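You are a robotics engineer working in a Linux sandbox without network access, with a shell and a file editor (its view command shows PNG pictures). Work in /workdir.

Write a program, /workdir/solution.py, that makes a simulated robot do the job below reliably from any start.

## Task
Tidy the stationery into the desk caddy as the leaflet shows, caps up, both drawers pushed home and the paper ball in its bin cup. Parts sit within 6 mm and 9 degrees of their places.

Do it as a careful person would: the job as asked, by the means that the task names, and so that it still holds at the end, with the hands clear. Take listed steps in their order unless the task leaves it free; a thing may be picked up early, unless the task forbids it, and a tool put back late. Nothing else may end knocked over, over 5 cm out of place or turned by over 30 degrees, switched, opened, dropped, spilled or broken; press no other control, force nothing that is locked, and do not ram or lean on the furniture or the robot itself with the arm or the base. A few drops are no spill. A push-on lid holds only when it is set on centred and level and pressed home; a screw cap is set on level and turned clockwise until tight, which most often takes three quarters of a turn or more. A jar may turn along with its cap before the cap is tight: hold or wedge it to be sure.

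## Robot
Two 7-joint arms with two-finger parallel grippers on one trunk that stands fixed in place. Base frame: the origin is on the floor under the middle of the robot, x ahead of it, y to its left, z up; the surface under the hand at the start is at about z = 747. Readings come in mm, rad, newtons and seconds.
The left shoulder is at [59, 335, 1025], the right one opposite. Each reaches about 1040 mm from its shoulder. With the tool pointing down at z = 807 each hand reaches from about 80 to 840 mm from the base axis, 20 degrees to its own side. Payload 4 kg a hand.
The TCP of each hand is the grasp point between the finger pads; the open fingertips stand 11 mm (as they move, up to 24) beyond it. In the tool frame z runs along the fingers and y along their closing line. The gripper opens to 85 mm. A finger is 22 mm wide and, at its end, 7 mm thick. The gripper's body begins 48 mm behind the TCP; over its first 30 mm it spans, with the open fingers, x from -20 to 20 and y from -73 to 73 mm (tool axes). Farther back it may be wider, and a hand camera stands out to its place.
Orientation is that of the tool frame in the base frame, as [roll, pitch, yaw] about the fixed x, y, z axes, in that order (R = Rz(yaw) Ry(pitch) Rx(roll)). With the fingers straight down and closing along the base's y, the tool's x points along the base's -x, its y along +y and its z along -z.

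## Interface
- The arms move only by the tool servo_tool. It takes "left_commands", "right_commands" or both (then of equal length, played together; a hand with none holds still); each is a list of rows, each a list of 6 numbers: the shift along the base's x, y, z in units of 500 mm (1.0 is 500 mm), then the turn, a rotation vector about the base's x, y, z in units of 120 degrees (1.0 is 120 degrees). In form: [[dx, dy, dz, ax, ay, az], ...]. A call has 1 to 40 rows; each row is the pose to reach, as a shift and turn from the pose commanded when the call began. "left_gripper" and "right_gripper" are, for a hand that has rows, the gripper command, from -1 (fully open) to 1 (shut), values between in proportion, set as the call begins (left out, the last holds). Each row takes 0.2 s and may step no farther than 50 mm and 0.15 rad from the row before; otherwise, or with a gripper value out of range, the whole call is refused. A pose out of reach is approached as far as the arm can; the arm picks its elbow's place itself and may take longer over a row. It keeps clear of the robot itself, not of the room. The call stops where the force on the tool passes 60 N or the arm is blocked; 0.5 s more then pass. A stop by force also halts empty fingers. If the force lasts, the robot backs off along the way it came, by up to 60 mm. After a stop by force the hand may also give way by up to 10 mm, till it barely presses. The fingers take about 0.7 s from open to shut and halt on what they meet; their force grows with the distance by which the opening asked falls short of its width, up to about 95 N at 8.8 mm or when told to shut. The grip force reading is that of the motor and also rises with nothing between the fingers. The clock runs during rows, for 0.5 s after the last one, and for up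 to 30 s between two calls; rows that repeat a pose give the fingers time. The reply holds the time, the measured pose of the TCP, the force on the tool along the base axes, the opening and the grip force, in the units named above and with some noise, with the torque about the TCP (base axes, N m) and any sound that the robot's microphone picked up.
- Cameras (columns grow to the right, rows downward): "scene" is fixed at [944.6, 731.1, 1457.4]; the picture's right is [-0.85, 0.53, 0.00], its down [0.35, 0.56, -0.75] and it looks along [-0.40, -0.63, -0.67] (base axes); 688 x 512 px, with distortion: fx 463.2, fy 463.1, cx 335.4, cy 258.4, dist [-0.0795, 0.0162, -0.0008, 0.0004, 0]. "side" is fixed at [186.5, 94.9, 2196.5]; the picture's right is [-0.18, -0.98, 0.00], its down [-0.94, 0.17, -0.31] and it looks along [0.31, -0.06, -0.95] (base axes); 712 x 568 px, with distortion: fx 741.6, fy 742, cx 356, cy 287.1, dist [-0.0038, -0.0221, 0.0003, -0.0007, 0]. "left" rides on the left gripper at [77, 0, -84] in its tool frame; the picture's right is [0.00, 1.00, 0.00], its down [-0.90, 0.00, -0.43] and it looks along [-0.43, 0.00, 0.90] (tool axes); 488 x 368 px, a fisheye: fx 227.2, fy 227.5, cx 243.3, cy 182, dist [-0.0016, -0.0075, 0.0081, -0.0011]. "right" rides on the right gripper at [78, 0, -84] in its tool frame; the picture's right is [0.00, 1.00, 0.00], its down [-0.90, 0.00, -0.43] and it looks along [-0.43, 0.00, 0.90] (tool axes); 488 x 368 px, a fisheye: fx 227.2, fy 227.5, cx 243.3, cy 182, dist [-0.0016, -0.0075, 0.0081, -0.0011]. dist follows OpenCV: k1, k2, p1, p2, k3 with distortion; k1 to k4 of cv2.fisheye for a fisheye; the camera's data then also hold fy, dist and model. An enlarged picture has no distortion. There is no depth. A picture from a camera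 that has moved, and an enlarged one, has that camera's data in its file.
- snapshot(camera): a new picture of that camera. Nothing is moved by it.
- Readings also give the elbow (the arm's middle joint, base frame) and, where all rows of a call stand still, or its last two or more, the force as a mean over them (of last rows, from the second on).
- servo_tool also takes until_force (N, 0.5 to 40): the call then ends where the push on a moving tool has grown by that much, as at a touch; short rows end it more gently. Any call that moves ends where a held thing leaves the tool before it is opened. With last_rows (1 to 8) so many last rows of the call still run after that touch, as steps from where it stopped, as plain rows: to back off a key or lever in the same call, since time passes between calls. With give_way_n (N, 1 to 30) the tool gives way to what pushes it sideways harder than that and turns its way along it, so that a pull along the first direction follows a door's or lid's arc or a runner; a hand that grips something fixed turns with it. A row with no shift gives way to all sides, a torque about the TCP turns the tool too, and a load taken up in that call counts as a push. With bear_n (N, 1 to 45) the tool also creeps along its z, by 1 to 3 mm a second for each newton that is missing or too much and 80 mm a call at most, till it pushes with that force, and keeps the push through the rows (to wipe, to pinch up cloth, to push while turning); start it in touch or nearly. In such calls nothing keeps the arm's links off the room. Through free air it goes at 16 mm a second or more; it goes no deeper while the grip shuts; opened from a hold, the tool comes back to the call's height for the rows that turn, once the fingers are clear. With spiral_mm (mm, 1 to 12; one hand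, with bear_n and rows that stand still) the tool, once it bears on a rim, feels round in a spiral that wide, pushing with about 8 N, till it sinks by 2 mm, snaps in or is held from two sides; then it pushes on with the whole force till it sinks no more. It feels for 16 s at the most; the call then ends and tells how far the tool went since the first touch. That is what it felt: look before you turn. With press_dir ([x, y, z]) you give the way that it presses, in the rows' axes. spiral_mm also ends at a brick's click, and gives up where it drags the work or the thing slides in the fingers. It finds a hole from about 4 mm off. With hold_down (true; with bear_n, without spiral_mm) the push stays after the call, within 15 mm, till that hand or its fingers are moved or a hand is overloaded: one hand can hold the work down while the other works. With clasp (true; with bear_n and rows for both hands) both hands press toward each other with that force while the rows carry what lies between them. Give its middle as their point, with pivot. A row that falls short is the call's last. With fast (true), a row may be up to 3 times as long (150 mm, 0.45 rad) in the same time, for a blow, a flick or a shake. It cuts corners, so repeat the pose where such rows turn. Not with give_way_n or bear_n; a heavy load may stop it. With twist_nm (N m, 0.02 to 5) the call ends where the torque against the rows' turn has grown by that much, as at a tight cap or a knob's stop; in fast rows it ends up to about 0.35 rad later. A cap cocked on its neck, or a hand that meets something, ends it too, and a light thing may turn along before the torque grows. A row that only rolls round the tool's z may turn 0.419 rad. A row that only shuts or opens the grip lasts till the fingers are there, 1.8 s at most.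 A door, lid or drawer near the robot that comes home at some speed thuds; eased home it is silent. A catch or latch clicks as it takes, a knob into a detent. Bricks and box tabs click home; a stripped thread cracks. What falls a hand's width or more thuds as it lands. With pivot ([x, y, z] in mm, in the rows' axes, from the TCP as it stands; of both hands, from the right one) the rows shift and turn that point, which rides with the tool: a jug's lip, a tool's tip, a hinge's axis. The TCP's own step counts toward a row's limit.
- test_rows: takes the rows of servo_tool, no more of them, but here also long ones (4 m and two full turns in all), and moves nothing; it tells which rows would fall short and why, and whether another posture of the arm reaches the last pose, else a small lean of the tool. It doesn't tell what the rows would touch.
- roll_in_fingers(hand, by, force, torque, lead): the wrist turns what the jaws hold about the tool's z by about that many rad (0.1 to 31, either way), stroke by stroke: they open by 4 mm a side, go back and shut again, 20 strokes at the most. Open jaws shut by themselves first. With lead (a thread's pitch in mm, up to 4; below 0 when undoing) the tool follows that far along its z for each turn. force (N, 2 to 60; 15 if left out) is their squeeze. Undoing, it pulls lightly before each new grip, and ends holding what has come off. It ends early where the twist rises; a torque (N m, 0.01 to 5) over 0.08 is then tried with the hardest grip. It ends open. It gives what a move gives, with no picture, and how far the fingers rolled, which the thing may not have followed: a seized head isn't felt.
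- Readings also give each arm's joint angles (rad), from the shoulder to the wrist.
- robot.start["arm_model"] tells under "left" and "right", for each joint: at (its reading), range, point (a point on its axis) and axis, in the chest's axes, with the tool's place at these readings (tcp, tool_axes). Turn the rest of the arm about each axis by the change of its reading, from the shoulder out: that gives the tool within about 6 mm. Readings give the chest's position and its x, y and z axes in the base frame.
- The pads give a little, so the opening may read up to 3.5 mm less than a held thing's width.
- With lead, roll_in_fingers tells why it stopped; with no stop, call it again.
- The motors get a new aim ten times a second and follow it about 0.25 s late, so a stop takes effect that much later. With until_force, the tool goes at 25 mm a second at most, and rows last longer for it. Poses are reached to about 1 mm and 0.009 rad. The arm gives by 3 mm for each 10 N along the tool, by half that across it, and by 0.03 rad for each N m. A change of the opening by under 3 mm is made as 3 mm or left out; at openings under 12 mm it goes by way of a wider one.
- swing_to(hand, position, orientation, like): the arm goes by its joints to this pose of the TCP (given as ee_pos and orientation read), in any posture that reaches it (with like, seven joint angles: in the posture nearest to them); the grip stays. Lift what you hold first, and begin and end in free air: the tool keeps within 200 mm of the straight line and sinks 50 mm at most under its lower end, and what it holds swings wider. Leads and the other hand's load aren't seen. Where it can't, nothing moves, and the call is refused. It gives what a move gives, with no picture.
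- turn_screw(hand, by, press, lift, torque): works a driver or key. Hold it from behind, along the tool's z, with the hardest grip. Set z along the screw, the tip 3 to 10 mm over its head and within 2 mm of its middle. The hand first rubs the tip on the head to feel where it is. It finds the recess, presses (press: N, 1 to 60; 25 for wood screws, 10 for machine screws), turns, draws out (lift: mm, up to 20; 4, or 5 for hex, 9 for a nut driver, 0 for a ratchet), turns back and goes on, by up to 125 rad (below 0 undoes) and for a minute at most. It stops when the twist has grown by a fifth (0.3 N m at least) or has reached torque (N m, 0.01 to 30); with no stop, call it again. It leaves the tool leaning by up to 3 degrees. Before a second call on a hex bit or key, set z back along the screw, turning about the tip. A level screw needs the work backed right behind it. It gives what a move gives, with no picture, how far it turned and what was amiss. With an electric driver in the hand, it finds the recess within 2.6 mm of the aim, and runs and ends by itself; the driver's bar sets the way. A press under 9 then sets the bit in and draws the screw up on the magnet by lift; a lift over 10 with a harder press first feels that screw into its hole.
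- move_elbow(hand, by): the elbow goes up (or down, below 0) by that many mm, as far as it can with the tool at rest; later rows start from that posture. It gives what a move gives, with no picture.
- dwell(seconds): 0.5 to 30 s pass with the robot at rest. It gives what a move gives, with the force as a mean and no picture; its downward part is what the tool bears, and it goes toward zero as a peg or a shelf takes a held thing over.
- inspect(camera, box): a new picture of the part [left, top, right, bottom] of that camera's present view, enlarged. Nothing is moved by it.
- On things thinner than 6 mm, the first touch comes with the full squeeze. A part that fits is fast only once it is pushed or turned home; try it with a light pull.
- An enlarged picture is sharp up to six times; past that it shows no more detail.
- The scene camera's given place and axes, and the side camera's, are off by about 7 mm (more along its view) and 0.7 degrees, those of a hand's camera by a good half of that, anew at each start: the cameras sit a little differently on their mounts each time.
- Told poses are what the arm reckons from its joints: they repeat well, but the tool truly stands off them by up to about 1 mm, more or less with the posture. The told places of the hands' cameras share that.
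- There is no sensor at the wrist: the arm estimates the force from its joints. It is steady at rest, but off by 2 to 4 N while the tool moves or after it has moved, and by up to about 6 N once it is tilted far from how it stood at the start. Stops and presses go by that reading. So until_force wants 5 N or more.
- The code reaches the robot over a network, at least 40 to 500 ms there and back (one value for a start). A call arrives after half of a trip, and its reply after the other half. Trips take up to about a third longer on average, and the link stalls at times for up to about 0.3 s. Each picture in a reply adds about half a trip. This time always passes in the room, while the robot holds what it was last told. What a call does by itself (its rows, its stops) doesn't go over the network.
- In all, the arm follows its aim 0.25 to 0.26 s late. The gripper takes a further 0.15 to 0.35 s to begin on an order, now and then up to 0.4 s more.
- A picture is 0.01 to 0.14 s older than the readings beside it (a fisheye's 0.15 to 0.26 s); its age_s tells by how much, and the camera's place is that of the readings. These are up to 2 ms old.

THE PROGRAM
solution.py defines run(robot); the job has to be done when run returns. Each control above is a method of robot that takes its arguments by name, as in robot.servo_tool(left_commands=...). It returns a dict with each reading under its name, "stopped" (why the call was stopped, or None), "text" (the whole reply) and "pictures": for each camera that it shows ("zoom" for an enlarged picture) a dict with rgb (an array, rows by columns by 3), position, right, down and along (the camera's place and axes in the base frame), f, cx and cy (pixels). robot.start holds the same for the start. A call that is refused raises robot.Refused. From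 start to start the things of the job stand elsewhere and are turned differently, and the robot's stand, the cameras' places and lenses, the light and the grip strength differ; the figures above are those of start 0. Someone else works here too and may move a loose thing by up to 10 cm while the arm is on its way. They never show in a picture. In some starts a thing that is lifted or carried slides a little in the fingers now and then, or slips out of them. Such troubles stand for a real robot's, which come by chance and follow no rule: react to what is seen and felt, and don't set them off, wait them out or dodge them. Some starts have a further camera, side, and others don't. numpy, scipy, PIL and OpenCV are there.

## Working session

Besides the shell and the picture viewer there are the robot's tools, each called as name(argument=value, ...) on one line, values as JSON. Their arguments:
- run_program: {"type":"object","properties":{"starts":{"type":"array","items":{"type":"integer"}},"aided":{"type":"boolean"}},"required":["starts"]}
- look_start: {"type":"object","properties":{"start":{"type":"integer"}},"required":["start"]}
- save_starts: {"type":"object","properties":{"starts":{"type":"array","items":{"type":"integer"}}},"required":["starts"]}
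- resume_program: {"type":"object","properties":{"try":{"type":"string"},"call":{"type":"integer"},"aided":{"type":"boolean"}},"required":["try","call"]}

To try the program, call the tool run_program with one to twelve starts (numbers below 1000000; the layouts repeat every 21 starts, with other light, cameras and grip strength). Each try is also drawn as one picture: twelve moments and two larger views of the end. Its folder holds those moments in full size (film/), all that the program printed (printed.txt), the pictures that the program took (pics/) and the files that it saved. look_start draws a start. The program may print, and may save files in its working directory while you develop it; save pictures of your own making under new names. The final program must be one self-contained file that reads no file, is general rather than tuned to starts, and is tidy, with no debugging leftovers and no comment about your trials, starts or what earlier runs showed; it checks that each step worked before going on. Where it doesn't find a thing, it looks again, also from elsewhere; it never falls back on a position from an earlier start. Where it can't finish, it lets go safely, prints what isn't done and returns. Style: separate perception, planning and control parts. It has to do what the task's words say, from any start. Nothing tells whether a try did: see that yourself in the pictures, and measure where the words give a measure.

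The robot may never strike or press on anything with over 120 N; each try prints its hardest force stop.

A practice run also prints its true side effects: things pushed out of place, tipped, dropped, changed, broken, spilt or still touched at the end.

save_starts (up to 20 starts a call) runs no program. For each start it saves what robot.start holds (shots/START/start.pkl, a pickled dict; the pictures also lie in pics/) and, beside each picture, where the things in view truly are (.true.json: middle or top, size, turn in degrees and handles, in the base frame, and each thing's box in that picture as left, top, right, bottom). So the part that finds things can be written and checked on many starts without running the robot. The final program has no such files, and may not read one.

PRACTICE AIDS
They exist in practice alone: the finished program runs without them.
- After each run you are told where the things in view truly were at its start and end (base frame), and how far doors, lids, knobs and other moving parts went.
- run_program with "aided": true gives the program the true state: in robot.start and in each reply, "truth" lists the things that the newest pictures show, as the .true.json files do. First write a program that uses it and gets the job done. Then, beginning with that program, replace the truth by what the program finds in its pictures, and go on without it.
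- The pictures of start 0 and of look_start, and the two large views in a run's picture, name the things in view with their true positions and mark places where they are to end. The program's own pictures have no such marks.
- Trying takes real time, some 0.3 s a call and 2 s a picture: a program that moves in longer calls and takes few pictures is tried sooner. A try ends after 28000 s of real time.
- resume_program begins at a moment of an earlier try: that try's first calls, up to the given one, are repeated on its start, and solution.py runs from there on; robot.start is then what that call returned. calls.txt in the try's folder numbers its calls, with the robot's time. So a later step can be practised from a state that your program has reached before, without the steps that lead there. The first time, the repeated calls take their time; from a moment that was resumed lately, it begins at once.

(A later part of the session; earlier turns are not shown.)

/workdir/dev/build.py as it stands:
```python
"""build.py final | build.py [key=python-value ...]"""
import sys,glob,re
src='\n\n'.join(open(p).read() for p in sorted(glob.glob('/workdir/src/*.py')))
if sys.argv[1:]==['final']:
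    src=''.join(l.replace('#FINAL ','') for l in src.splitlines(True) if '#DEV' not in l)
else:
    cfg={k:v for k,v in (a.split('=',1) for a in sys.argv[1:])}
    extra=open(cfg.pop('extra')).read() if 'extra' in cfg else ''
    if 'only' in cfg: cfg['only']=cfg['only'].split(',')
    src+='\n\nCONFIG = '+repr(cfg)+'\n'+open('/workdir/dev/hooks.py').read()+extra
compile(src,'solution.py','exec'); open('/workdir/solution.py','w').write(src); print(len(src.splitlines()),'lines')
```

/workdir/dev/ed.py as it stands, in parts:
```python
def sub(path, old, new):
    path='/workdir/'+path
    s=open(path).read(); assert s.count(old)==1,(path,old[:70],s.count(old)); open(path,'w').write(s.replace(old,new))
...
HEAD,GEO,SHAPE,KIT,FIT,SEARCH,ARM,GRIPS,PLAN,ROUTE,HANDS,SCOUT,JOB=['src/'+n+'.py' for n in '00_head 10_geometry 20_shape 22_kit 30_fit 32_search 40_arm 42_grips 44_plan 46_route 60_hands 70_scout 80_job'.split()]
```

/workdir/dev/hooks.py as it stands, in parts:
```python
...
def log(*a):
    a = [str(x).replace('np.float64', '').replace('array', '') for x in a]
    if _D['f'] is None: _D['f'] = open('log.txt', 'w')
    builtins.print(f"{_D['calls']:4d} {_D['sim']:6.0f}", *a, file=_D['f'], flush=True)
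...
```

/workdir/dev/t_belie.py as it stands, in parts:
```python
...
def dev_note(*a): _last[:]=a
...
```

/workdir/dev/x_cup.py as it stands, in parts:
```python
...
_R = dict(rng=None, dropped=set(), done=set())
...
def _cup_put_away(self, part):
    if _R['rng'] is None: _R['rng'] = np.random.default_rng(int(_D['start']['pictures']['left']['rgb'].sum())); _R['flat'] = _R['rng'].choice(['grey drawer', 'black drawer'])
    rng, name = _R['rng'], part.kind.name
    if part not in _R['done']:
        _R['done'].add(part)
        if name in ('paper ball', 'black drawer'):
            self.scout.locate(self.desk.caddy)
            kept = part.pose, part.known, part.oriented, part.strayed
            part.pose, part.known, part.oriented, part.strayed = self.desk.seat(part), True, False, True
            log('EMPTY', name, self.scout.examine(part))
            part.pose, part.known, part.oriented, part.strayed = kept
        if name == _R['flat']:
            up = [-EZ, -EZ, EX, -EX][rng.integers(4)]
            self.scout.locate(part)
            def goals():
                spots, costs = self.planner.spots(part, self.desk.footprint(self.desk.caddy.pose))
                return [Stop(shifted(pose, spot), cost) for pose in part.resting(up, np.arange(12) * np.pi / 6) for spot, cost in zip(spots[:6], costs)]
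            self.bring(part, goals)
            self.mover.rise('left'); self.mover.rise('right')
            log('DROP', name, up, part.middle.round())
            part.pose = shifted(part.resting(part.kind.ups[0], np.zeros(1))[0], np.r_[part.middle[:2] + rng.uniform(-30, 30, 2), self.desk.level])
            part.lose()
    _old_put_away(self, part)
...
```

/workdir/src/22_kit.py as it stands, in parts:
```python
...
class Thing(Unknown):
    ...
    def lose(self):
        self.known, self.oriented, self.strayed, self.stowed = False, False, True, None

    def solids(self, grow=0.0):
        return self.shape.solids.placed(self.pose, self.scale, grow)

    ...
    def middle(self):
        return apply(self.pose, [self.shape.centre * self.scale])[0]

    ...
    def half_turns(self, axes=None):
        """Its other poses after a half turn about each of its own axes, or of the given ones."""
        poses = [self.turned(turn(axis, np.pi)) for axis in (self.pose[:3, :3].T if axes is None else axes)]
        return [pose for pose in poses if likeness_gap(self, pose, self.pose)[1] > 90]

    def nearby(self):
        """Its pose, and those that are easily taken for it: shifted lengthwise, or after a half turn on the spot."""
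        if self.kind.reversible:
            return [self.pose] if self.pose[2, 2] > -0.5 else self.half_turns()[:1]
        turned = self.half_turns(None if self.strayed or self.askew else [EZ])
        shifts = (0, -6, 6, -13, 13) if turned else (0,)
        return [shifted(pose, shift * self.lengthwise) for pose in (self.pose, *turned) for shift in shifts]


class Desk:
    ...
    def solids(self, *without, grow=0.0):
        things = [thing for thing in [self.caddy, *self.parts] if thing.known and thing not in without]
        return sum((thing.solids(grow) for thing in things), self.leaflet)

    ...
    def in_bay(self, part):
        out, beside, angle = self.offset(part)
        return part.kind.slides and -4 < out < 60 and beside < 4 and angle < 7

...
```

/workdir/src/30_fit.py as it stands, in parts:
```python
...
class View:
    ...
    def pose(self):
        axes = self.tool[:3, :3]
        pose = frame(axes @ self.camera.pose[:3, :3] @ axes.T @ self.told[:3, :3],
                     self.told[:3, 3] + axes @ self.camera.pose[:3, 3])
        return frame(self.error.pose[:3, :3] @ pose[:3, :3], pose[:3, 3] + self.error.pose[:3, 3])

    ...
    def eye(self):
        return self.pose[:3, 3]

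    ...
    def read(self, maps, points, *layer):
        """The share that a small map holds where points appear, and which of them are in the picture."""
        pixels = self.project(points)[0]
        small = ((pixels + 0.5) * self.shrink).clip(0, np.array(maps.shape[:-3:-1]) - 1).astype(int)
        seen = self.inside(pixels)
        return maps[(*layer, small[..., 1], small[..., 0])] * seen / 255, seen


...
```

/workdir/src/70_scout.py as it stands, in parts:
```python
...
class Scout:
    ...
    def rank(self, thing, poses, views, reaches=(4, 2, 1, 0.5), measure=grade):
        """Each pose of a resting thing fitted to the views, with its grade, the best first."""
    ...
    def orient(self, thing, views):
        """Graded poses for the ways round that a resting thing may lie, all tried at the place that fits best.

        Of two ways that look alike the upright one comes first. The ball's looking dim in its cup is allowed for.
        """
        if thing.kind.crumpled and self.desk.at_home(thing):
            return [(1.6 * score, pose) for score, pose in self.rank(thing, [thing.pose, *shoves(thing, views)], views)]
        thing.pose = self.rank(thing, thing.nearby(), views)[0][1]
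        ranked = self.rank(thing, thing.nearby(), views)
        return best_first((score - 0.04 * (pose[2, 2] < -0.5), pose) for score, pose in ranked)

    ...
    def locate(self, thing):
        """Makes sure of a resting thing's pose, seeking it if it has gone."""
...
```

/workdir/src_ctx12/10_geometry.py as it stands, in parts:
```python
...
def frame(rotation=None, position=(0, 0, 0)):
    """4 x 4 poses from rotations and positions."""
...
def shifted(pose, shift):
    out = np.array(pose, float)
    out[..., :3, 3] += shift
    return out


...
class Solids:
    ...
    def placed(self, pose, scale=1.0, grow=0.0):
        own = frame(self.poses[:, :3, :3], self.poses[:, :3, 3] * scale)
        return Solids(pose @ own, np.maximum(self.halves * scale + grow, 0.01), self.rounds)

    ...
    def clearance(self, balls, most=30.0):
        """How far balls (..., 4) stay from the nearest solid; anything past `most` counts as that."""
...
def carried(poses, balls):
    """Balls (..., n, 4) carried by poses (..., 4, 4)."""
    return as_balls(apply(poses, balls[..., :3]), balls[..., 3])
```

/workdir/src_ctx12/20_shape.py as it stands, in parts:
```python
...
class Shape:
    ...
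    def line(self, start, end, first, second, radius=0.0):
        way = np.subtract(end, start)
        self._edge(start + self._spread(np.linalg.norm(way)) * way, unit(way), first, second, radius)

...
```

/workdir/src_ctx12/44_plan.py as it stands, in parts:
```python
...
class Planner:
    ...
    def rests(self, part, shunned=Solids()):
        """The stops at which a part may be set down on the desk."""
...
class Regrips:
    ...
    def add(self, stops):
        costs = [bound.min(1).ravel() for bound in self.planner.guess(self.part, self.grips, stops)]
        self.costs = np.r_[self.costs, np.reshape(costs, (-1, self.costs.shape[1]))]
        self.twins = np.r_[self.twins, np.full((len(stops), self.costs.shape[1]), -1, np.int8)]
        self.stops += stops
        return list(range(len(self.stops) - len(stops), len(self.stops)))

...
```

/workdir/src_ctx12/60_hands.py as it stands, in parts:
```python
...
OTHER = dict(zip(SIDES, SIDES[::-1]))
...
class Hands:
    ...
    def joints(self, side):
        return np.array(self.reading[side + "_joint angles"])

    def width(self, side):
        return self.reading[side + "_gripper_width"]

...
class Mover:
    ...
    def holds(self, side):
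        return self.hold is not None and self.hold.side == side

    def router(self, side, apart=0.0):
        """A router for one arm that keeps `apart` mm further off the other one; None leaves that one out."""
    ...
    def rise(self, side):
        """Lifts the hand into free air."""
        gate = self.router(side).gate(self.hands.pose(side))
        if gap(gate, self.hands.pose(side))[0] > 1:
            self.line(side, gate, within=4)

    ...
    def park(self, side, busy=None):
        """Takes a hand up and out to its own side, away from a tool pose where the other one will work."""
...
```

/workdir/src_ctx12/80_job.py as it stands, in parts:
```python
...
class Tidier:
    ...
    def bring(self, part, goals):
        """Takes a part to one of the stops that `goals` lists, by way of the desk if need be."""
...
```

```bash
cd /workdir && cat src/60_hands.py
```

```text
# ======================================================================================
# Control
# ======================================================================================

SIDES = ("left", "right")
OTHER = dict(zip(SIDES, SIDES[::-1]))
HOLDING = 0.45   # N of grip force that tell of something between the fingers
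TOUCH = 8.0      # N at which a careful move ends
DOWNWARD = np.diag([1.0, -1, -1])    # the axes of a tool that points down, with its camera on the far side


class Hands:
    """The robot's arms, fingers and hand cameras."""

    LEAST_CHANGE = 3.0    # mm; the jaws don't follow a smaller change of their opening

    def __init__(self, robot):
        self.robot, self.reading = robot, robot.start
        self.arms = {side: Arm(side, robot.start) for side in SIDES}
        self.cameras = {side: Camera(side) for side in SIDES}
        self.lenses = {side: robot.start["pictures"][side] for side in SIDES}
        self.aims = {side: self.pose(side) for side in SIDES}
        self.settled = True

    def pose(self, side):
        return told_pose(self.reading, side)

    def joints(self, side):
        return np.array(self.reading[side + "_joint angles"])

    def width(self, side):
        return self.reading[side + "_gripper_width"]

    def pinch(self, side):
        return self.reading[side + "_finger_force"]

    def eye(self, side):
        return (self.pose(side) @ self.arms[side].camera)[:3, 3]

    def balls(self, side):
        links = self.arms[side].link_balls(self.joints(side))[1]
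        return np.r_[carried(self.pose(side), hand_balls(self.width(side))), links]

    def _command(self, control, **arguments):
        """Gives why the robot stopped short, if it did."""
        try:
            self.reading = control(**arguments)
        except self.robot.Refused as refusal:
            dev_refused(self, arguments, refusal)  #DEV
            raise Refusal(f"the robot refused a move: {refusal}") from None
        self.settled = False
        dev_reply(self, control, arguments)  #DEV
        return self.reading["stopped"]

    def _aimed(self, side, target, stopped):
        """Reckons the commanded pose, which rows count from; the tool scatters round it by about a millimetre."""
        missed = step_between(target, self.pose(side))
        self.cameras[side].error = Unknown()
        self.aims[side] = nudged(target, missed * (1 if stopped or np.linalg.norm(missed[:3]) > 2 else 0.3))
        return stopped

    def swing(self, side, joints, tool):
        angles = Rotation.from_matrix(tool[:3, :3]).as_euler("xyz")
        return self._aimed(side, tool, self._command(self.robot.swing_to, hand=side, position=tool[:3, 3].tolist(),
                                                     orientation=angles.tolist(), like=joints.tolist()))

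    def line(self, side, target, pace, force):
        """Moves the tool straight to a pose by `pace` mm a row, ending at a push of `force` N if one is given."""
        step = step_between(self.aims[side], target)
        count = min(int(max(np.linalg.norm(step[:3]), 150 * np.linalg.norm(step[3:])) / pace) + 1, 40)
        rows = np.linspace(0, 1, count + 1)[1:, None] * step / np.repeat([500, np.radians(120)], 3)
        arguments = {side + "_commands": rows.tolist()} | ({"until_force": force} if force else {})
        return self._aimed(side, target, self._command(self.robot.servo_tool, **arguments))

    def grip(self, side, width):
        arguments = {side + "_commands": [[0.0] * 6], side + "_gripper": float(np.clip(1 - width / 42.5, -1, 1))}
        if self._command(self.robot.servo_tool, **arguments):
            self._command(self.robot.servo_tool, **arguments)
            self.aims[side] = self.pose(side)

    def settle(self):
        if not self.settled:
            self._command(self.robot.dwell, seconds=0.5)
            self.settled = True

    def feels(self, side):
        """Whether there is something between the fingers; a weak reading is taken again at rest."""
        if self.pinch(side) < HOLDING:
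            self._command(self.robot.dwell, seconds=0.5)
        return self.pinch(side) > HOLDING

    def pixels(self, side, points):
        """Where points appear in the whole fisheye picture."""
        lens = self.lenses[side]
        x, y, z = apply(inverse(self.pose(side) @ self.arms[side].camera), points).T
        angle = np.arctan2(np.hypot(x, y), z)
        return lens["f"] * angle[:, None] * unit(np.c_[x, y]) + (lens["cx"], lens["cy"])

    def in_sight(self, side, points):
        pixels = self.pixels(side, points)
        middle = np.array(self.lenses[side]["rgb"].shape[1::-1]) / 2
        return np.all(np.abs(pixels - middle) < np.minimum(middle - 4, 200), 1)

    def picture(self, side, box, distance):
        """An enlarged view of a box of the fisheye picture, for things about that far away."""
        self.settle()
        reply = self.robot.inspect(camera=side, box=[int(edge) for edge in box])
        dev_picture(reply)  #DEV
        balls = np.concatenate([self.balls(each) for each in SIDES])
        return View(reply["pictures"]["zoom"], self.pose(side), self.cameras[side], balls, distance)

    def zoom(self, side, points):
        """An enlarged view of the points from where the hand is."""
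        size = np.array(self.lenses[side]["rgb"].shape[1::-1])
        pixels = self.pixels(side, points).clip(np.maximum(size / 2 - 200, 0), np.minimum(size / 2 + 200, size))
        half = np.clip(np.ptp(pixels, axis=0).max() / 2 + 6, 38, size.min() / 2 - 10)
        middle = ((pixels.min(0) + pixels.max(0)) / 2).clip(half, size - half)
        return self.picture(side, np.r_[middle - half, middle + half], np.linalg.norm(points.mean(0) - self.eye(side)))


class Mover:
    """Moves the hands clear of the things on the desk and of each other, and keeps track of what is held."""

    STRIDE = 0.9    # rad of a joint in one swing, so that the arm keeps to the planned way

    def __init__(self, hands, desk):
        self.hands, self.desk = hands, desk
        self.hold = None

    def holds(self, side):
        return self.hold is not None and self.hold.side == side

    def router(self, side, apart=0.0):
        """A router for one arm that keeps `apart` mm further off the other one; None leaves that one out."""
        hands, load, away = self.hands, hand_balls(self.hands.width(side)), []
        if self.holds(side):
            load, away = np.r_[load, self.hold.part.skin(self.hold.inside)], [self.hold.part]
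        solids = self.desk.obstacles(*away)
        if apart is not None:
            other = OTHER[side]
            solids += hands.arms[other].solids(hands.joints(other), hands.width(other)).placed(np.eye(4), 1, apart)
        return Router(hands.arms[side], load, solids, self.desk.level)

    def _move(self, move, side, *arguments):
        """Makes a move, with which the held part rides along unless it leaves the fingers; gives what stopped it."""
        for _ in range(2):
            before = self.hands.pose(side)
            stopped = move(side, *arguments)
            if self.holds(side):
                self.hold.part.pose = self.hands.pose(side) @ self.hold.inside
                self.check_hold(step_between(self.hands.pose(side), before)[:3] / 2)
            if not stopped or "left the tool" not in stopped:
                break
        return stopped

    def check_hold(self, back=np.zeros(3)):
        """Gives the held part up as lost, about that far back on its way, if the fingers no longer feel it."""
        hold = self.hold
        if not self.hands.feels(hold.side):
            self.hold, hold.part.pose = None, shifted(hold.part.pose, back)
            hold.part.lose()
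            self.hands.grip(hold.side, hold.width + 2 * GAP)
            raise Setback(f"the {hold.part.kind.name} slipped out of the fingers")

    def line(self, side, target, pace=15.0, force=None, within=2.5):
        """Moves straight to a pose and makes good what is missed of it; gives whether a touch ended the move."""
        for _ in range(3):
            stopped = self._move(self.hands.line, side, target, pace, force)
            if stopped and not force:
                raise Setback(f"the {side} arm was stopped: {stopped}")
            distance, angle = gap(self.hands.pose(side), target)
            if stopped or distance + angle < within:
                return bool(stopped)
        if distance + angle > within + 3:
            raise Setback(f"the {side} hand fell {distance:.0f} mm short")
        return False

    def rise(self, side):
        """Lifts the hand into free air."""
        gate = self.router(side).gate(self.hands.pose(side))
        if gap(gate, self.hands.pose(side))[0] > 1:
            self.line(side, gate, within=4)

    def follow(self, side, route, tool):
        """Swings through the postures of a route that ends with the tool at a pose; gives False if that is refused."""
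        for via in route:
            stride, start = self.STRIDE, self.hands.joints(side)
            while start is not via:
                count = int(np.abs(via - start).max() / stride) + 1
                joints = via if count == 1 else start + (via - start) / count
                pose = tool if joints is route[-1] else self.hands.arms[side].forward(joints)[0]
                try:
                    if stopped := self._move(self.hands.swing, side, joints, pose):
                        raise Setback(f"the {side} arm was stopped: {stopped}")
                    start = joints
                except Refusal:
                    if stride < self.STRIDE:
                        return False
                    stride /= 3
        return True

    def travel(self, side, tools, joints, apart=0.0, tries=3):
        """Goes to the first of some tool poses, each with a rough posture, that it finds a way to."""
        self.rise(side)
        router = self.router(side)
        joints, exact = self.hands.arms[side].solve(tools, joints)
        rooms = self.router(side, apart).room(joints)
        roomy = rooms > np.minimum(self.router(side, None).hand_room(tools) - 1, Router.MARGIN - 5)
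        for i in np.flatnonzero(exact & roomy)[:tries]:
            route = router.route(self.hands.joints(side), joints[i])
            if route and self.follow(side, route, tools[i]):
                return True
        return False

    def go(self, side, poses):
        """Goes to the first of the tool poses, in a posture from which straight moves lead through the others."""
        arm = self.hands.arms[side]
        gate = self.router(side, None).gate(poses[0])
        joints, costs = arm.postures(np.array([gate, *poses]))
        links = self.router(side, None).solids.clearance(arm.link_balls(joints)[1], 20).min((0, 2))
        costs = np.r_[costs[:1].clip(0, 6), costs[1:]].max(0) + 0.5 * np.ptp(joints, axis=0).max(-1) ** 2
        costs += Router.length(self.hands.joints(side), joints[0]) / 2500 + 0.1 * (20 - links)
        order = np.argsort(costs)[:np.count_nonzero(costs < costs.min() + 2.5)]
        gates = np.broadcast_to(gate, (len(order), 4, 4))
        if not len(order) or not self.travel(side, gates[:1], joints[0, order[:1]], 60):
            if not self.holds(OTHER[side]):
                self.park(OTHER[side], gate)
            if not len(order) or not self.travel(side, gates, joints[0, order]):
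                raise Setback(f"no way for the {side} hand")
        if gap(gate, poses[0])[0] > 1 and self.line(side, poses[0], 5, TOUCH):
            self.line(side, gate)
            raise Setback(f"the {side} hand met something on its way down")

    def park(self, side, busy=None):
        """Takes a hand up and out to its own side, away from a tool pose where the other one will work."""
        arm = self.hands.arms[side]
        places = grid((260, 360, 460), arm.outward * np.array([330, 450, 560]), self.desk.level + np.array([330, 450]))
        tools = frame(DOWNWARD, places)
        free = self.router(side, None).hand_room(tools) > Router.MARGIN
        places, tools = places[free], tools[free]
        joints, costs = arm.postures(tools)
        costs += Router.length(self.hands.joints(side), joints) / 2500
        if busy is not None:
            costs += np.clip(600 - np.linalg.norm(places[:, :2] - busy[:2, 3], axis=1), 0, None)[:, None] / 40
        place, posture = np.unravel_index(np.argsort(costs, None)[:np.count_nonzero(np.isfinite(costs))], costs.shape)
        if not self.travel(side, tools[place], joints[place, posture]):
            raise Setback(f"no way to park the {side} hand")

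    def hidden(self, points, eyes, sides, sought):
        """Which points the arms of those sides, or things other than the sought ones, hide from each eye."""
        solids = self.desk.solids(*sought, grow=-1)
        balls = np.concatenate([self.hands.balls(side) for side in sides])
        return np.reshape([solids.hides(points, eye) | balls_hide(balls, points, eye) for eye in eyes],
                          (-1, len(points)))

    def unseen(self, side, points, *sought):
        """The share of the points that a hand's camera can't see from where it is."""
        hidden = self.hidden(points, [self.hands.eye(side)], SIDES, sought)[0]
        return np.mean(hidden | ~self.hands.in_sight(side, points))

    def face(self, points, sought, wish, sides, distances, staying):
        """Brings the camera of one of the hands to see the points on the sought things; gives its side.

        `wish` rates sights from the points to an eye; `staying` is what it costs to look from where a hand is.
        """
        hands, centre, options = self.hands, (points.min(0) + points.max(0)) / 2, []

        def merit(eyes, hidden):
            return 6 * hidden + np.linalg.norm(eyes - centre, axis=1) / 220 + wish(unit(eyes - centre))

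        for side in sides:
            arm = hands.arms[side]
            here = merit(hands.eye(side)[None], self.unseen(side, points, *sought))[0]
            options.append((here + staying, side, None, None))
            tools, eyes = viewpoints(arm, centre, distances)
            joints, costs = arm.postures(tools.reshape(-1, 4, 4))
            costs = 0.5 * costs + Router.length(hands.joints(side), joints) / 1300 + 0.5
            router = self.router(side, 35)
            useful = np.isfinite(costs).reshape(len(eyes), -1).any(1)
            useful &= router.solids.clearance(as_balls(eyes, 25.0)) > Router.MARGIN
            merits = np.full(len(eyes), np.inf)
            merits[useful] = merit(eyes[useful], self.hidden(points, eyes[useful], [OTHER[side]], sought).mean(1))
            costs += np.repeat(merits, tools.shape[1])[:, None]
            best = np.argsort(costs, None)[:min(700, np.count_nonzero(np.isfinite(costs)))]
            pose, posture = np.unravel_index(best, costs.shape)
            roomy = router.room(joints[pose, posture]) > Router.MARGIN
            options += [(costs[i, j], side, tools.reshape(-1, 4, 4)[i], joints[i, j])
                        for i, j in zip(pose[roomy][:12], posture[roomy])]
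        for _, side, tool, joints in sorted(options, key=lambda option: option[0]):
            if tool is None or self.travel(side, tool[None], joints[None]):
                return side
```

```bash
cd /workdir && awk '$1>=462 && $1<=480' runs/049_start186/log.txt | cut -c1-200 | sed 's/| err.*//'; cat src/40_arm.py src/46_route.py; ls runs/049_start186 | grep v05[01]; ls runs/049_start186/film
```

```text
 463    896 held black drawer 0.58 [-0.6  -1.32  0.38 -0.76  0.56  0.24] 0.76 
 463    896 plan black drawer 0.7 r14/w20@[ 771. -196.  799.]out40 rt 857
 464    901    line  r 2 [ 0.14 -0.1  19.83] [ 778.3 -274.2  819.2] F [2.3, 0.1, -2.9] w 20.8 17.5  
 465    904    swing l [705.7 143.1 938.1] qerr 0.02 perr 0.7 0.0 
 466    907    swing l [ 588.4  316.4 1006.8] qerr 0.01 perr 0.4 0.1 
 467    910    swing l [ 459.8  330.  1083.3] qerr 0.02 perr 0.5 0.2 
 468    911    swing r [ 800.1 -307.1  869.4] qerr 0.01 perr 0.4 17.7 
 469    912    swing r [ 780.7 -266.9  868.9] qerr 0.03 perr 0.4 17.8 
 470    916    line  r 15 [  0.04   0.06 -70.09] [ 780.8 -266.9  798. ] F [1.3, 0.3, -1.0] w 20.8 17.8  
 474    921    swing l [ 586.4  318.7 1003.7] qerr 0.02 perr 0.5 0.0 
 475    924    swing l [705.1 147.7 934.8] qerr 0.04 perr 0.3 0.2 
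 476    927    swing l [ 688.5 -125.2  875.6] qerr 0.05 perr 0.5 0.0 
 479    928 held black drawer 0.58 [ 0.3   0.63 -0.01  0.25 -0.16 -0.09] 0.76 
 480    933    line  r 1 [-0.07 -0.25  0.24] [ 781.  -266.6  798.9] F [1.1, -1.2, -0.9] w 20.8 17.5  
# ======================================================================================
# Planning
# ======================================================================================

def fingertip(width):
    """How far the fingertips stand beyond the TCP at an opening."""
    return 57.5 * np.sqrt(1 - ((np.asarray(width) / 2 - 5.7) / 57.5) ** 2) - 33.0


# Balls (x, y, z, radius) of a finger, from the middle of its pad's end, and of the hand, in the tool's frame.
FINGER = np.r_[as_balls(grid((-10.5, 10.5), (0.5, 7), [-0.5]), 0.5),
               as_balls(grid((-7.25, 0, 7.25), [3.75], np.arange(-3.75, -35, -7.5)), 3.75),
               as_balls(grid([0], [7.5], (-13, -23, -33)), 7), as_balls(grid((-6, 6), [12], [-44]), 11)]
HAND = np.array([(0, 0, -69, 22), (0, -22, -90, 23), (0, 22, -90, 23), (-41, 0, -93, 21), (-41, 0, -112, 21),
                 (0, 0, -122, 42), (0, 0, -160, 42), (0, 0, -200, 44), (48, 0, -116, 20), (58, -26, -157, 33),
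                 (58, 26, -157, 33), (0, 0, -250, 54), (78, 0, -99, 26), (0, 0, -309, 66)], float)
LOWEST = [0, 2, -2, -1]


def hand_balls(width):
    """Balls (..., n, 4) that cover a hand at the given openings, in the tool's frame."""
    width = np.minimum(width, 85.0)[..., None, None]
    pad = width / 2 * np.array([0, 1, 0, 0]) + fingertip(width) * np.array([0, 0, 1, 0])
    knuckle, hinge = pad + (0, 17, -53, 16), (0, 46, -79, 17) + width * np.array([0, 0.156, 0, 0])
    links = [knuckle + share * (hinge - knuckle) for share in (0, 0.33, 0.67, 1)]
    struts = [(1 - share) * (pad + (x, 9, -46, 9)) + share * np.array([x, 14, -58, 10])
              for x in (-11, 11) for share in (0, 0.5)]
    finger = np.concatenate([pad + FINGER, *links, *struts], -2)
    return np.concatenate([finger, finger * (1, -1, 1, 1), np.broadcast_to(HAND, width.shape[:-2] + HAND.shape)], -2)


class Arm:
    """Kinematics of one arm: a ball-jointed shoulder and wrist with an elbow between them."""

    SWIVELS = np.radians([-40, -20, 0, 20, 40, 60])    # of the elbow, outward from straight up

    def __init__(self, side, start):
        model = start["arm_model"][side]
        chest = frame(np.array(start["chest axes"]).T, start["chest position"])
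        self.side = side
        self.outward = 1 if side == "left" else -1
        self.low, self.high = np.array(model["range"]).T
        self.points = apply(chest, model["point"])
        self.axes = unit(np.array(model["axis"]) @ chest[:3, :3].T)
        tool_axes = Rotation.from_matrix(np.array(model["tool_axes"]).T).as_matrix()
        self.tool = chest @ frame(tool_axes, model["tcp"])
        self.tool, self.points, self.axes = self.forward(-np.array(model["at"]))
        self.signs = np.sign(self.axes[:, 1] + self.axes[:, 2])
        self.shoulder = self.points[1]
        self.upper, self.fore = np.diff(self.points[[1, 3, 5], 2])
        self.hand = self.tool[2, 3] - self.points[5, 2]
        self.reach = self.upper + self.fore - 6
        self.camera = inverse(told_pose(start, side)) @ camera_pose(start["pictures"][side])

    def forward(self, joints):
        """Tool pose, and a point and the direction of each joint's axis, for joints (..., 7)."""
        joints = np.asarray(joints, float)
        rotation = np.broadcast_to(np.eye(3), joints.shape[:-1] + (3, 3))
        origin = np.zeros(joints.shape[:-1] + (3,))
        points, axes = [], []
        for i, (point, axis) in enumerate(zip(self.points, self.axes)):
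            points.append(origin + rotation @ point)
            axes.append(rotation @ axis)
            rotation = rotation @ turn(axis, joints[..., i])
            origin = points[-1] - rotation @ point
        return frame(rotation, origin) @ self.tool, np.stack(points, -2), np.stack(axes, -2)

    def wrist(self, tools):
        return tools[..., :3, 3] - self.hand * tools[..., :3, 2]

    def postures(self, tools):
        """Nearly exact joint angles (n, postures, 7) for tool poses (n, 4, 4), and what each costs."""
        line = self.wrist(tools) - self.shoulder
        span = np.linalg.norm(line, axis=-1)
        along = line / span[:, None]
        up = unit(EZ - along * along[:, 2:])
        out = np.cross(up, along) * self.outward
        ahead = np.minimum((span ** 2 + self.upper ** 2 - self.fore ** 2) / (2 * span), self.upper - 1e-3)
        radius = np.sqrt(self.upper ** 2 - ahead ** 2)
        swivel = self.SWIVELS[:, None]
        elbow = (along * ahead[:, None])[:, None] + radius[:, None, None] * (
            up[:, None] * np.cos(swivel) + out[:, None] * np.sin(swivel))
        upper, fore = unit(elbow), unit(line[:, None] - elbow)
        hinge = unit(np.cross(upper, fore))
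        bend = np.arccos(np.clip(np.sum(upper * fore, -1), -1, 1))
        shoulder = np.stack([np.cross(hinge, upper), hinge, upper], -1)
        wrist = np.stack([np.cross(hinge, fore), hinge, fore], -2) @ (tools[:, None, :3, :3] @ self.tool[:3, :3].T)
        inner = np.concatenate([self._ball(shoulder, 1), bend[..., None]], -1)
        joints = np.concatenate([np.concatenate([inner, self._ball(wrist, b)], -1) for b in (1, -1)], 1) * self.signs
        cost = self.strain(joints) + np.tile(0.6 * (self.SWIVELS - 0.2) ** 2, 2)
        cost[span > self.reach] = np.inf
        return joints, cost

    @staticmethod
    def _ball(rotation, sign):
        """The z, y, z angles of a ball joint."""
        return np.stack([np.arctan2(sign * rotation[..., 1, 2], sign * rotation[..., 0, 2]),
                         sign * np.arccos(np.clip(rotation[..., 2, 2], -1, 1)),
                         np.arctan2(sign * rotation[..., 2, 1], -sign * rotation[..., 2, 0])], -1)

    def strain(self, joints):
        """How awkward postures are: near a limit, stretched, with a straight wrist or a twisted shoulder."""
        room = np.minimum(joints - self.low, self.high - joints)
        cost = np.sum(4 * np.clip(0.5 - room, 0, None) ** 2, -1)
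        cost += 8 * np.clip(0.35 - np.abs(joints[..., 5]), 0, None) ** 2
        cost += 4 * np.clip(0.75 - joints[..., 3], 0, None) ** 2
        cost += 0.3 * np.sum(np.clip(np.abs(joints[..., [0, 2, 4]]) - 1.5, 0, None) ** 2, -1)
        return np.where(room.min(-1) > 0.14, cost, np.inf)

    def solve(self, tools, joints, rounds=6):
        """Joint angles near `joints` that reach `tools` exactly, and whether they do within the limits."""
        joints = np.array(joints, float)
        for _ in range(rounds):
            now, points, axes = self.forward(joints)
            spin = Rotation.from_matrix((tools[..., :3, :3] @ np.swapaxes(now[..., :3, :3], -1, -2)).reshape(-1, 3, 3))
            miss = np.concatenate([(tools[..., :3, 3] - now[..., :3, 3]) / 300,
                                   spin.as_rotvec().reshape(joints.shape[:-1] + (3,))], -1)
            slope = np.concatenate([np.cross(axes, now[..., None, :3, 3] - points) / 300, axes], -1)
            normal = np.swapaxes(slope, -1, -2) @ slope + 1e-4 * np.eye(6)
            joints += np.clip((slope @ np.linalg.solve(normal, miss[..., None]))[..., 0], -0.4, 0.4)
        room = np.minimum(joints - self.low, self.high - joints).min(-1)
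        return joints, (np.abs(miss).max(-1) < 0.003) & (room > 0.06)

    def link_balls(self, joints):
        """The tool's pose and balls over the forearm and the outer half of the upper arm."""
        tool, points, _ = self.forward(joints)
        shoulder, elbow, wrist = (points[..., i:i + 1, :] for i in (1, 3, 5))
        shares = np.linspace(0, 0.8, 5)[:, None]
        return tool, as_balls(np.concatenate([elbow + 0.7 * shares[1:] * (shoulder - elbow),
                                              elbow + shares * (wrist - elbow)], -2), 64.0)

    def balls(self, joints, load):
        """Balls over the whole arm; `load` are those that ride with the tool."""
        tool, links = self.link_balls(joints)
        return np.concatenate([carried(tool, load), links], -2)

    def solids(self, joints, width):
        """The arm as a few coarse solids, for the other arm to keep clear of."""
        tool, points, _ = self.forward(joints)
        half = width / 2 + 9
        solids = (block((-11, -half, -25), (11, half, fingertip(width))) + block((-20, -72, -100), (20, 72, -25))
                  + block((-55, -50, -185), (96, 50, -82)) + block((-52, -52, -360), (52, 52, -185), True)).placed(tool)
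        for start, end in ((points[1], points[3]), (points[3], points[5])):
            link = block((-58, -58, -50), (58, 58, np.linalg.norm(end - start) + 50), True)
            solids += link.placed(frame(aligning(EZ, end - start), start))
        return solids
class Router:
    """Finds ways through free air, in joint space, for one arm and the balls that ride with its tool."""

    MARGIN = 20.0
    TRUNK = 130.0    # the x behind which the robot's own body stands
    LEVERS = np.array([700, 750, 450, 550, 300, 380, 130])    # mm that the hand may move for a radian

    def __init__(self, arm, load, solids, level):
        self.arm, self.load, self.solids, self.level = arm, load, solids, level

    def _room(self, balls):
        """The least gap of the balls to the solids and the desk, and of the first one, a fingertip, to the trunk."""
        gaps = np.minimum(self.solids.clearance(balls, self.MARGIN + 1), balls[..., 2] - balls[..., 3] - self.level)
        return np.minimum(gaps.min(-1), balls[..., 0, 0] - self.TRUNK)

    def room(self, joints):
        return self._room(self.arm.balls(joints, self.load))

    def hand_room(self, tools):
        return self._room(carried(tools, self.load))

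    @classmethod
    def length(cls, first, second):
        return np.linalg.norm((second - first) * cls.LEVERS, axis=-1)

    def gate(self, tool):
        """The pose straight above the tool's at which free air begins, or as near to that as is safe."""
        rises = np.arange(0, 121, 10.0)
        rooms = self.hand_room(shifted(np.broadcast_to(tool, (len(rises), 4, 4)), rises[:, None] * EZ))
        passable = np.minimum.accumulate(rooms) > min(rooms[0], 3.0) - 0.5
        return shifted(tool, rises[np.argmax(np.minimum(rooms, self.MARGIN) * passable - 0.02 * rises)] * EZ)

    def vias(self, start, goal, count, spread):
        """Postures in free air round the straight way, most of them higher and nearer to the shoulder."""
        rng = np.random.default_rng(count)
        joints = start + rng.uniform(-0.3, 1.3, (count, 1)).clip(0, 1) * (goal - start)
        joints += rng.normal(0, spread, joints.shape) * rng.random((count, 1))
        tools = self.arm.forward(joints)[0]
        inward = unit((self.arm.shoulder - tools[:, :3, 3]) * (1, 1, 0))
        shifts = rng.random((count, 1)) ** 2 * 200 * inward + rng.uniform(20, 260, (count, 1)) * EZ
        joints = self.arm.solve(shifted(tools, shifts), joints, 4)[0]
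        joints = joints[np.isfinite(self.arm.strain(joints)) & (joints[:, 3] > 0.3)]
        return joints[self.room(joints) > self.MARGIN]

    def route(self, start, goal):
        """The postures to pass from start to goal, the goal last; None if no way is found."""
        ends = np.array([start, goal])
        end_rooms = self.room(ends)

        def free(first, second):
            joints = np.linspace(first, second, int(self.length(first, second) / 16) + 3)
            near_ends = np.min(end_rooms - 1 + 0.1 * self.length(joints[:, None], ends), 1)
            need = np.minimum(near_ends, self.MARGIN - 1)
            return all(np.all(self.room(joints[pick]) > need[pick]) for pick in (slice(2, None, 5), slice(None)))

        if free(start, goal):
            return [goal]
        for count, spread in ((40, 0.1), (120, 0.9)):
            nodes = np.r_[ends, self.vias(start, goal, count, spread)]
            lengths = self.length(nodes[:, None], nodes) + 60
            known = np.zeros(lengths.shape, bool)
            for _ in range(3 * count):
                before = dijkstra(lengths, indices=1, return_predecessors=True)[1]
                if before[0] < 0:
                    break
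                path = [0]
                while path[-1] != 1:
                    path.append(before[path[-1]])
                for a, b in zip(path, path[1:]):
                    if not known[a, b] and not free(nodes[a], nodes[b]):
                        lengths[a, b] = lengths[b, a] = np.inf
                        break
                    known[a, b] = known[b, a] = True
                else:
                    return list(nodes[path[1:]])
        return None


SIGHT = turn(EY, np.radians(-6)) @ EZ     # the middle of what a hand camera sees past its fingers


def viewpoints(arm, centre, distances):
    """Tool poses (eyes, rolls, 4, 4) from which the arm's camera looks at a point, and those eyes."""
    azimuth, elevation, distance = grid(np.radians(np.arange(0, 360, 15)),
                                        np.radians((15, 28, 42, 57, 72, 85)), distances).T
    axes = turn(EZ, azimuth) @ turn(EY, -np.pi / 2 - elevation)
    eyes = centre - distance[:, None] * axes[:, :, 2]
    axes = axes[:, None] @ turn(EZ, np.radians(np.arange(0, 360, 45))) @ aligning(SIGHT, EZ)
    return frame(axes, eyes[:, None] - axes @ arm.camera[:3, 3]), eyes


def unlike(views, centre):
    """A wish for sights (unit vectors from a point to an eye) that differ from those of earlier views."""
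    earlier = np.reshape([unit(view.eye - centre) for view in views], (-1, 3))
    return lambda sights: 3 * np.max(1 - np.arccos(np.abs(sights @ earlier.T).clip(0, 1)) / 1.1, 1, initial=0)


def along_axis(axis, elevation):
    """A wish for sights from either end of a level axis, that many degrees above it."""
    level = unit(axis * (1, 1, 0))
    best = np.cos(np.radians(elevation)) * np.array([level, -level]) + np.sin(np.radians(elevation)) * EZ
    return lambda sights: 5 * (1 - np.max(sights @ best.T, 1))


def broadside(thing, views):
    """A wish for sights across a thing's length: after earlier views low ones, and from its other side."""
    earlier = np.reshape([unit(view.eye - thing.middle) for view in views], (-1, 3))
    across = along_axis(np.cross(EZ, thing.lengthwise), 20 if views else 45)
    return lambda sights: across(sights) + 2 * np.max(sights @ earlier.T, 1, initial=0) ** 2


def from_above(wish):
    return lambda sights: wish(sights) / 2 + 6 * (1 - sights[:, 2])


def across_grip(tool, own_sight):
    """A wish for the sights that tell most beside the holding hand's own: low, and along the line of the pads."""
    return lambda sights: along_axis(tool[:3, 1], 30)(sights) / 2 + 2 * (sights @ unit(own_sight)) ** 2
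v0504_held.jpg
v0512_examine.jpg
00_0s.png
01_41s.png
02_82s.png
03_135s.png
04_222s.png
05_312s.png
06_478s.png
07_659s.png
08_858s.png
09_1003s.png
10_1177s.png
11_1317s.png
```

```bash
cd /workdir && python3 - <<'EOF'
import cv2,numpy as np
a=cv2.imread('runs/049_start186/v0504_held.jpg'); b=cv2.imread('runs/049_start186/v0512_examine.jpg')
cv2.imwrite('my/a.png',cv2.resize(np.hstack([a,b]),None,fx=.6,fy=.6))
EOF
grep -al 'on the other' runs/*/log.txt runs/*/printed.txt
```

```text
runs/049_start186/log.txt
```

View /workdir/my/a.png

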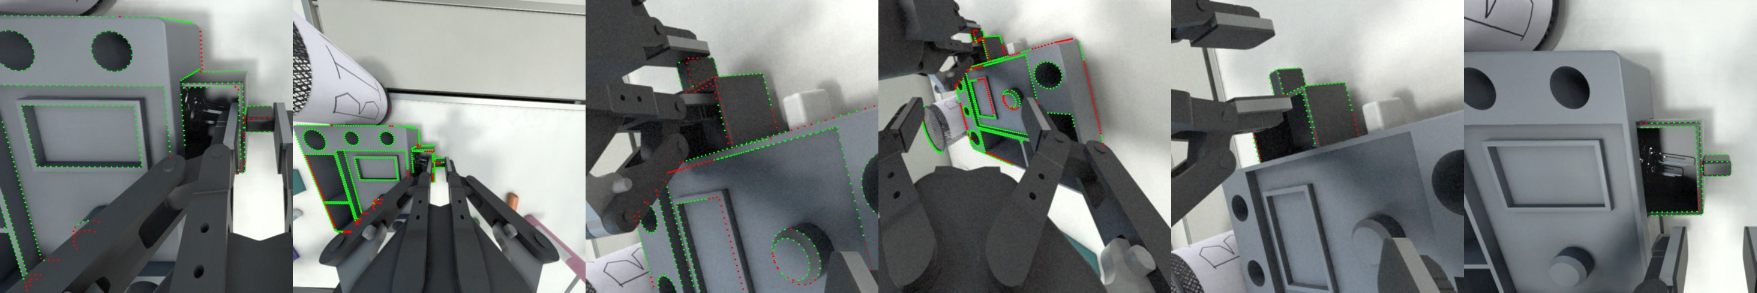

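```bash
cd /workdir && cat > /tmp/e4.py <<'EOF'
exec(open('/workdir/dev/ed.py').read())
sub(HANDS,'''    def _command(self, control''','''    def solids(self, side):
        return self.arms[side].solids(self.joints(side), self.width(side))

    def _command(self, control''')
sub(HANDS,'''            other = OTHER[side]
            solids += hands.arms[other].solids(hands.joints(other), hands.width(other)).placed(np.eye(4), 1, apart)
''','''            solids += hands.solids(OTHER[side]).placed(np.eye(4), 1, apart)
''')
sub(HANDS,'''    def line(self, side, target, pace=15.0, force=None, within=2.5):
        """Moves straight to a pose and makes good what is missed of it; gives whether a touch ended the move."""
''','''    def line(self, side, target, pace=15.0, force=None, within=2.5):
        """Moves straight to a pose, once the other hand is out of the way; gives whether a touch ended the move."""
        hands, other = self.hands, OTHER[side]
        balls = hands.arms[side].balls(hands.joints(side), self.router(side).load)
        shifts = np.linspace(0, 1, 4)[:, None] * (target - hands.pose(side))[:3, 3]
        gaps = hands.solids(other).clearance(carried(frame(None, shifts), balls)).min(1)
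        if gaps.min() < 25: dev_note('NEAR', None, side, gaps.round())  #DEV
        if gaps.min() < min(gaps[0] - 1, 10) and not self.holds(other):
            self.park(other, target)
        return self._straight(side, target, pace, force, within)

    def _straight(self, side, target, pace, force, within):
        """Moves straight to a pose and makes good what is missed of it."""
''')
sub(HANDS,'''            self.line(side, gate, within=4)
''','''            self._straight(side, gate, 15, None, 4)
''')
sub(KIT,'''    def nearby(self):
''','''    def nearby(self, turning=True):
''')
sub(KIT,'''        return [shifted(pose, shift * self.lengthwise) for pose in (self.pose, *turned) for shift in shifts]
''','''        poses = [self.pose, *turned] if turning else [self.pose]
        return [shifted(pose, shift * self.lengthwise) for pose in poses for shift in shifts]
''')
sub(SCOUT,'''        thing.pose = self.rank(thing, thing.nearby(), views)[0][1]
        ranked''','''        if self.desk.in_bay(thing):
            return self.rank(thing, thing.nearby(turning=False), views)
        thing.pose = self.rank(thing, thing.nearby(), views)[0][1]
        ranked''')
EOF
python3 /tmp/e4.py; sed -n '/^def frame/,/^$/p;/^def carried/,/^$/p' src/10_geometry.py; sed -n '/def clearance/,/^$/p' src/10_geometry.py; grep -n "mover.line\|self.line" src/*.py | wc -l; sed -n '/def handle/,/^$/p' src/44_plan.py; ls runs/049_start186/state*
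```

```text
def frame(rotation=None, position=(0, 0, 0)):
    """4 x 4 poses from rotations and positions."""
    rotation = np.eye(3) if rotation is None else np.asarray(rotation, float)
    position = np.asarray(position, float)
    pose = np.zeros(np.broadcast_shapes(rotation.shape[:-2], position.shape[:-1]) + (4, 4))
    pose[..., :3, :3], pose[..., :3, 3], pose[..., 3, 3] = rotation, position, 1
    return pose

def carried(poses, balls):
    """Balls (..., n, 4) carried by poses (..., 4, 4)."""
    return as_balls(apply(poses, balls[..., :3]), balls[..., 3])
    def clearance(self, balls, most=30.0):
        """How far balls (..., 4) stay from the nearest solid; anything past `most` counts as that."""
        flat = np.reshape(balls, (-1, 4))
        nearest = np.full(len(flat), float(most))
        x, y, z, radius = np.ascontiguousarray(flat.T)
        reach = radius + most
        lows, highs = (x - reach, y - reach, z - reach), (x + reach, y + reach, z + reach)
        least, greatest = np.min(lows, 1, initial=np.inf), np.max(highs, 1, initial=-np.inf)
        extents = np.sum(np.abs(self.poses[:, :3, :3]) * self.halves[:, None], -1)
        low, high = self.poses[:, :3, 3] - extents, self.poses[:, :3, 3] + extents
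        for i in np.flatnonzero(np.all((high > least) & (low < greatest), 1)):
            near = np.flatnonzero((lows[2] < high[i, 2]) & (lows[1] < high[i, 1]) & (highs[1] > low[i, 1]))
            near = near[(lows[0][near] < high[i, 0]) & (highs[0][near] > low[i, 0])]
            local = (flat[near, :3] - self.poses[i, :3, 3]) @ self.poses[i, :3, :3]
            u, v, w = (np.abs(local) - self.halves[i]).T
            if self.rounds[i]:
                u, v = np.hypot(local[:, 0], local[:, 1]) - self.halves[i, 0], -np.inf
            outside = np.sqrt(np.maximum(u, 0) ** 2 + np.maximum(v, 0) ** 2 + np.maximum(w, 0) ** 2)
            inside = np.minimum(np.maximum(np.maximum(u, v), w), 0)
            nearest[near] = np.minimum(nearest[near], outside + inside - radius[near])
        return nearest.reshape(np.shape(balls)[:-1])

18
    def handle(self, path):
        """The side, and the tool's pose in the caddy's frame, that best drag the caddy along a path."""
        desk, grips = self.desk, cup_grips(self.desk.caddy)
        riding, widths = [part for part in desk.parts if part.seated], np.full(len(grips), CUP_WALL)
        lane, costs = np.array([np.zeros(3), 10 * EZ]), []
        for arm in self.arms.values():
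            rated = [self.rate(arm, path[0] @ grips, widths, lane, desk.obstacles(desk.caddy))]
            rated += [self.rate(arm, pose @ grips, widths, lane, desk.obstacles(desk.caddy, *riding))
                      for pose in path[3::3]]
            joints, strains = (np.array(column) for column in zip(*rated))
            costs.append(np.min(strains.max(0) + 0.3 * np.ptp(joints, axis=0).max(-1) ** 2, -1) + grips[:, 2, 2])
        if not np.isfinite(np.min(costs)):
            raise Setback("no hand can drag the caddy")
        hand, best = np.unravel_index(np.argmin(costs), np.shape(costs))
        return list(self.arms)[hand], grips[best]

runs/049_start186/state0129.pkl
runs/049_start186/state0336.pkl
runs/049_start186/state0513.pkl
runs/049_start186/state0594.pkl
```

```bash
cd /workdir && sed -n '/def plan(/,/def seats/p' src/44_plan.py | head -90
```

```text
    def plan(self, part, goals, hold=None, ignored=()):
        """The reaches, in turn taking up and letting go, that bring the part to one of the goals, and their cost."""
        if not goals:
            return None, np.inf
        grips, solids = self.grips(part), self.desk.obstacles(part, *ignored)
        if hold:
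            grips = grips + Grips(inverse(hold.inside)[None], [hold.width], [0.0], [-2.0])
        search = Regrips(self, part, grips, solids, ignored)
        first = np.full((len(self.arms), len(grips.costs)), np.inf if hold else 0.0)
        if hold:
            first[list(self.arms).index(hold.side), -1] = 0
        ends, between = search.add(goals), []
        for start in [None] if hold else search.add(self.pickups(part)):
            reaches, cost = search.best(start, first.ravel(), [], ends)
            if cost > self.REGRIP + 3:
                between = between or search.add(self.rests(part))
                reaches, cost = search.best(start, first.ravel(), between, ends)
            if reaches:
                break
        return reaches, cost


def along(corners, step):
    """Points at most a step apart on the lines through the corners."""
    pieces = [np.linspace(a, b, int(np.linalg.norm(b - a) / step) + 2)[1:] for a, b in zip(corners, corners[1:])]
    return np.concatenate([corners[:1], *pieces])


class Regrips:
    """A cheapest-way search over stops and holds (a hand with a grip) that checks only what it comes to use."""

    def __init__(self, planner, part, grips, solids, ignored):
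        self.planner, self.part, self.grips, self.solids, self.ignored = planner, part, grips, solids, ignored
        self.stops = []
        self.costs = np.zeros((0, len(planner.arms) * len(grips.costs)), np.float32)
        self.twins = np.zeros(self.costs.shape, np.int8)     # the best twin, or -1 while unchecked
        self.hold_costs = np.tile(grips.costs, len(planner.arms)).astype(np.float32)
        self.bounds = []

    def add(self, stops):
        costs = [bound.min(1).ravel() for bound in self.planner.guess(self.part, self.grips, stops)]
        self.costs = np.r_[self.costs, np.reshape(costs, (-1, self.costs.shape[1]))]
        self.twins = np.r_[self.twins, np.full((len(stops), self.costs.shape[1]), -1, np.int8)]
        self.stops += stops
        return list(range(len(self.stops) - len(stops), len(self.stops)))

    def check(self, index, holds):
        """Replaces the guessed costs of some holds at a stop by the true ones."""
        stop, count = self.stops[index], len(self.grips.costs)
        if stop.lane is None:
            stop.lane = self.planner.lane(self.part, stop, self.ignored)
        if stop.lane is None:
            self.costs[index], self.twins[index] = np.inf, 0
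            return
        bounds = next(self.planner.guess(self.part, self.grips, [stop]))
        for hand, arm in enumerate(self.planner.arms.values()):
            grips = holds[holds // count == hand] % count
            costs = bounds[hand][:, grips]
            twin, column = np.nonzero(np.isfinite(costs))
            tools = stop.pose @ self.part.kind.twins[twin] @ self.grips.tools[grips[column]]
            costs[twin, column] += self.planner.rate(arm, tools, self.grips.widths[grips[column]], stop.lane,
                                                     self.solids, floors=self.grips.floors[grips[column]])[1].min(-1)
            self.costs[index, hand * count + grips] = costs.min(0)
            self.twins[index, hand * count + grips] = costs.argmin(0)

    def cheapest(self, start, first, between, ends):
        """The cheapest chain as things are known: its links (stop, hold, cost of each hold there) and its cost."""
        fixed = np.array([stop.cost for stop in self.stops], np.float32)[:, None]
        so_far = [(first if start is None else self.costs[start]) + self.hold_costs]
        arrivals, middle = [], self.costs[between]
        for _ in range(3 if between else 0):
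            arrivals.append((so_far[-1] + middle).min(1, keepdims=True) + fixed[between] + self.planner.REGRIP)
            so_far.append((arrivals[-1] + middle).min(0) + self.hold_costs)
        totals = np.array(so_far)[:, None] + (self.costs[ends] + fixed[ends])
        layer, end, hold = np.unravel_index(totals.argmin(), totals.shape)
        links = [(ends[end], hold, totals[layer, end])]
        for layer in range(layer, 0, -1):
            row = np.argmin(arrivals[layer - 1][:, 0] + middle[:, hold])
            links.append((between[row], hold, links[-1][2] - so_far[layer] + middle[row] + self.hold_costs))
            hold = np.argmin(so_far[layer - 1] + middle[row])
            links.append((between[row], hold, so_far[layer - 1] + middle[row]))
        if start is not None:
            links.append((start, hold, links[-1][2]))
        return links[::-1], totals.min()

    def best(self, start, first, between, ends):
        for _ in range(400):
            with np.errstate(invalid="ignore"):
                links, cost = self.cheapest(start, first, between, ends)
            unchecked = [link for link in links if self.twins[link[:2]] < 0]
```

```bash
cd /workdir && python3 - <<'EOF'
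s=open('dev/x_cup.py').read()
s=s.replace("        if name == _R['flat']:\n","""        same = abs(self.desk.caddy.middle[0] - 771) < 8 and self.desk.caddy.pose[0, 0] > 0.9
        if part.kind.slides and not same:
            _R['dropped'].add(part)
            self.scout.locate(part)
            part.pose = part.half_turns()[1]
            self.bring(part, lambda: [stop for stop in self.planner.rests(part) if stop.pose[2, 2] > 0.9])
            self.mover.rise('left'); self.mover.rise('right')
            log('DROP upside down', name, part.middle.round())
            part.lose()
        if name == _R['flat'] and same:
""")
open('dev/x_cup.py','w').write(s)
EOF
python3 dev/build.py "only=grey drawer,black drawer" extra=dev/x_cup.py
```

```text
3175 lines
```

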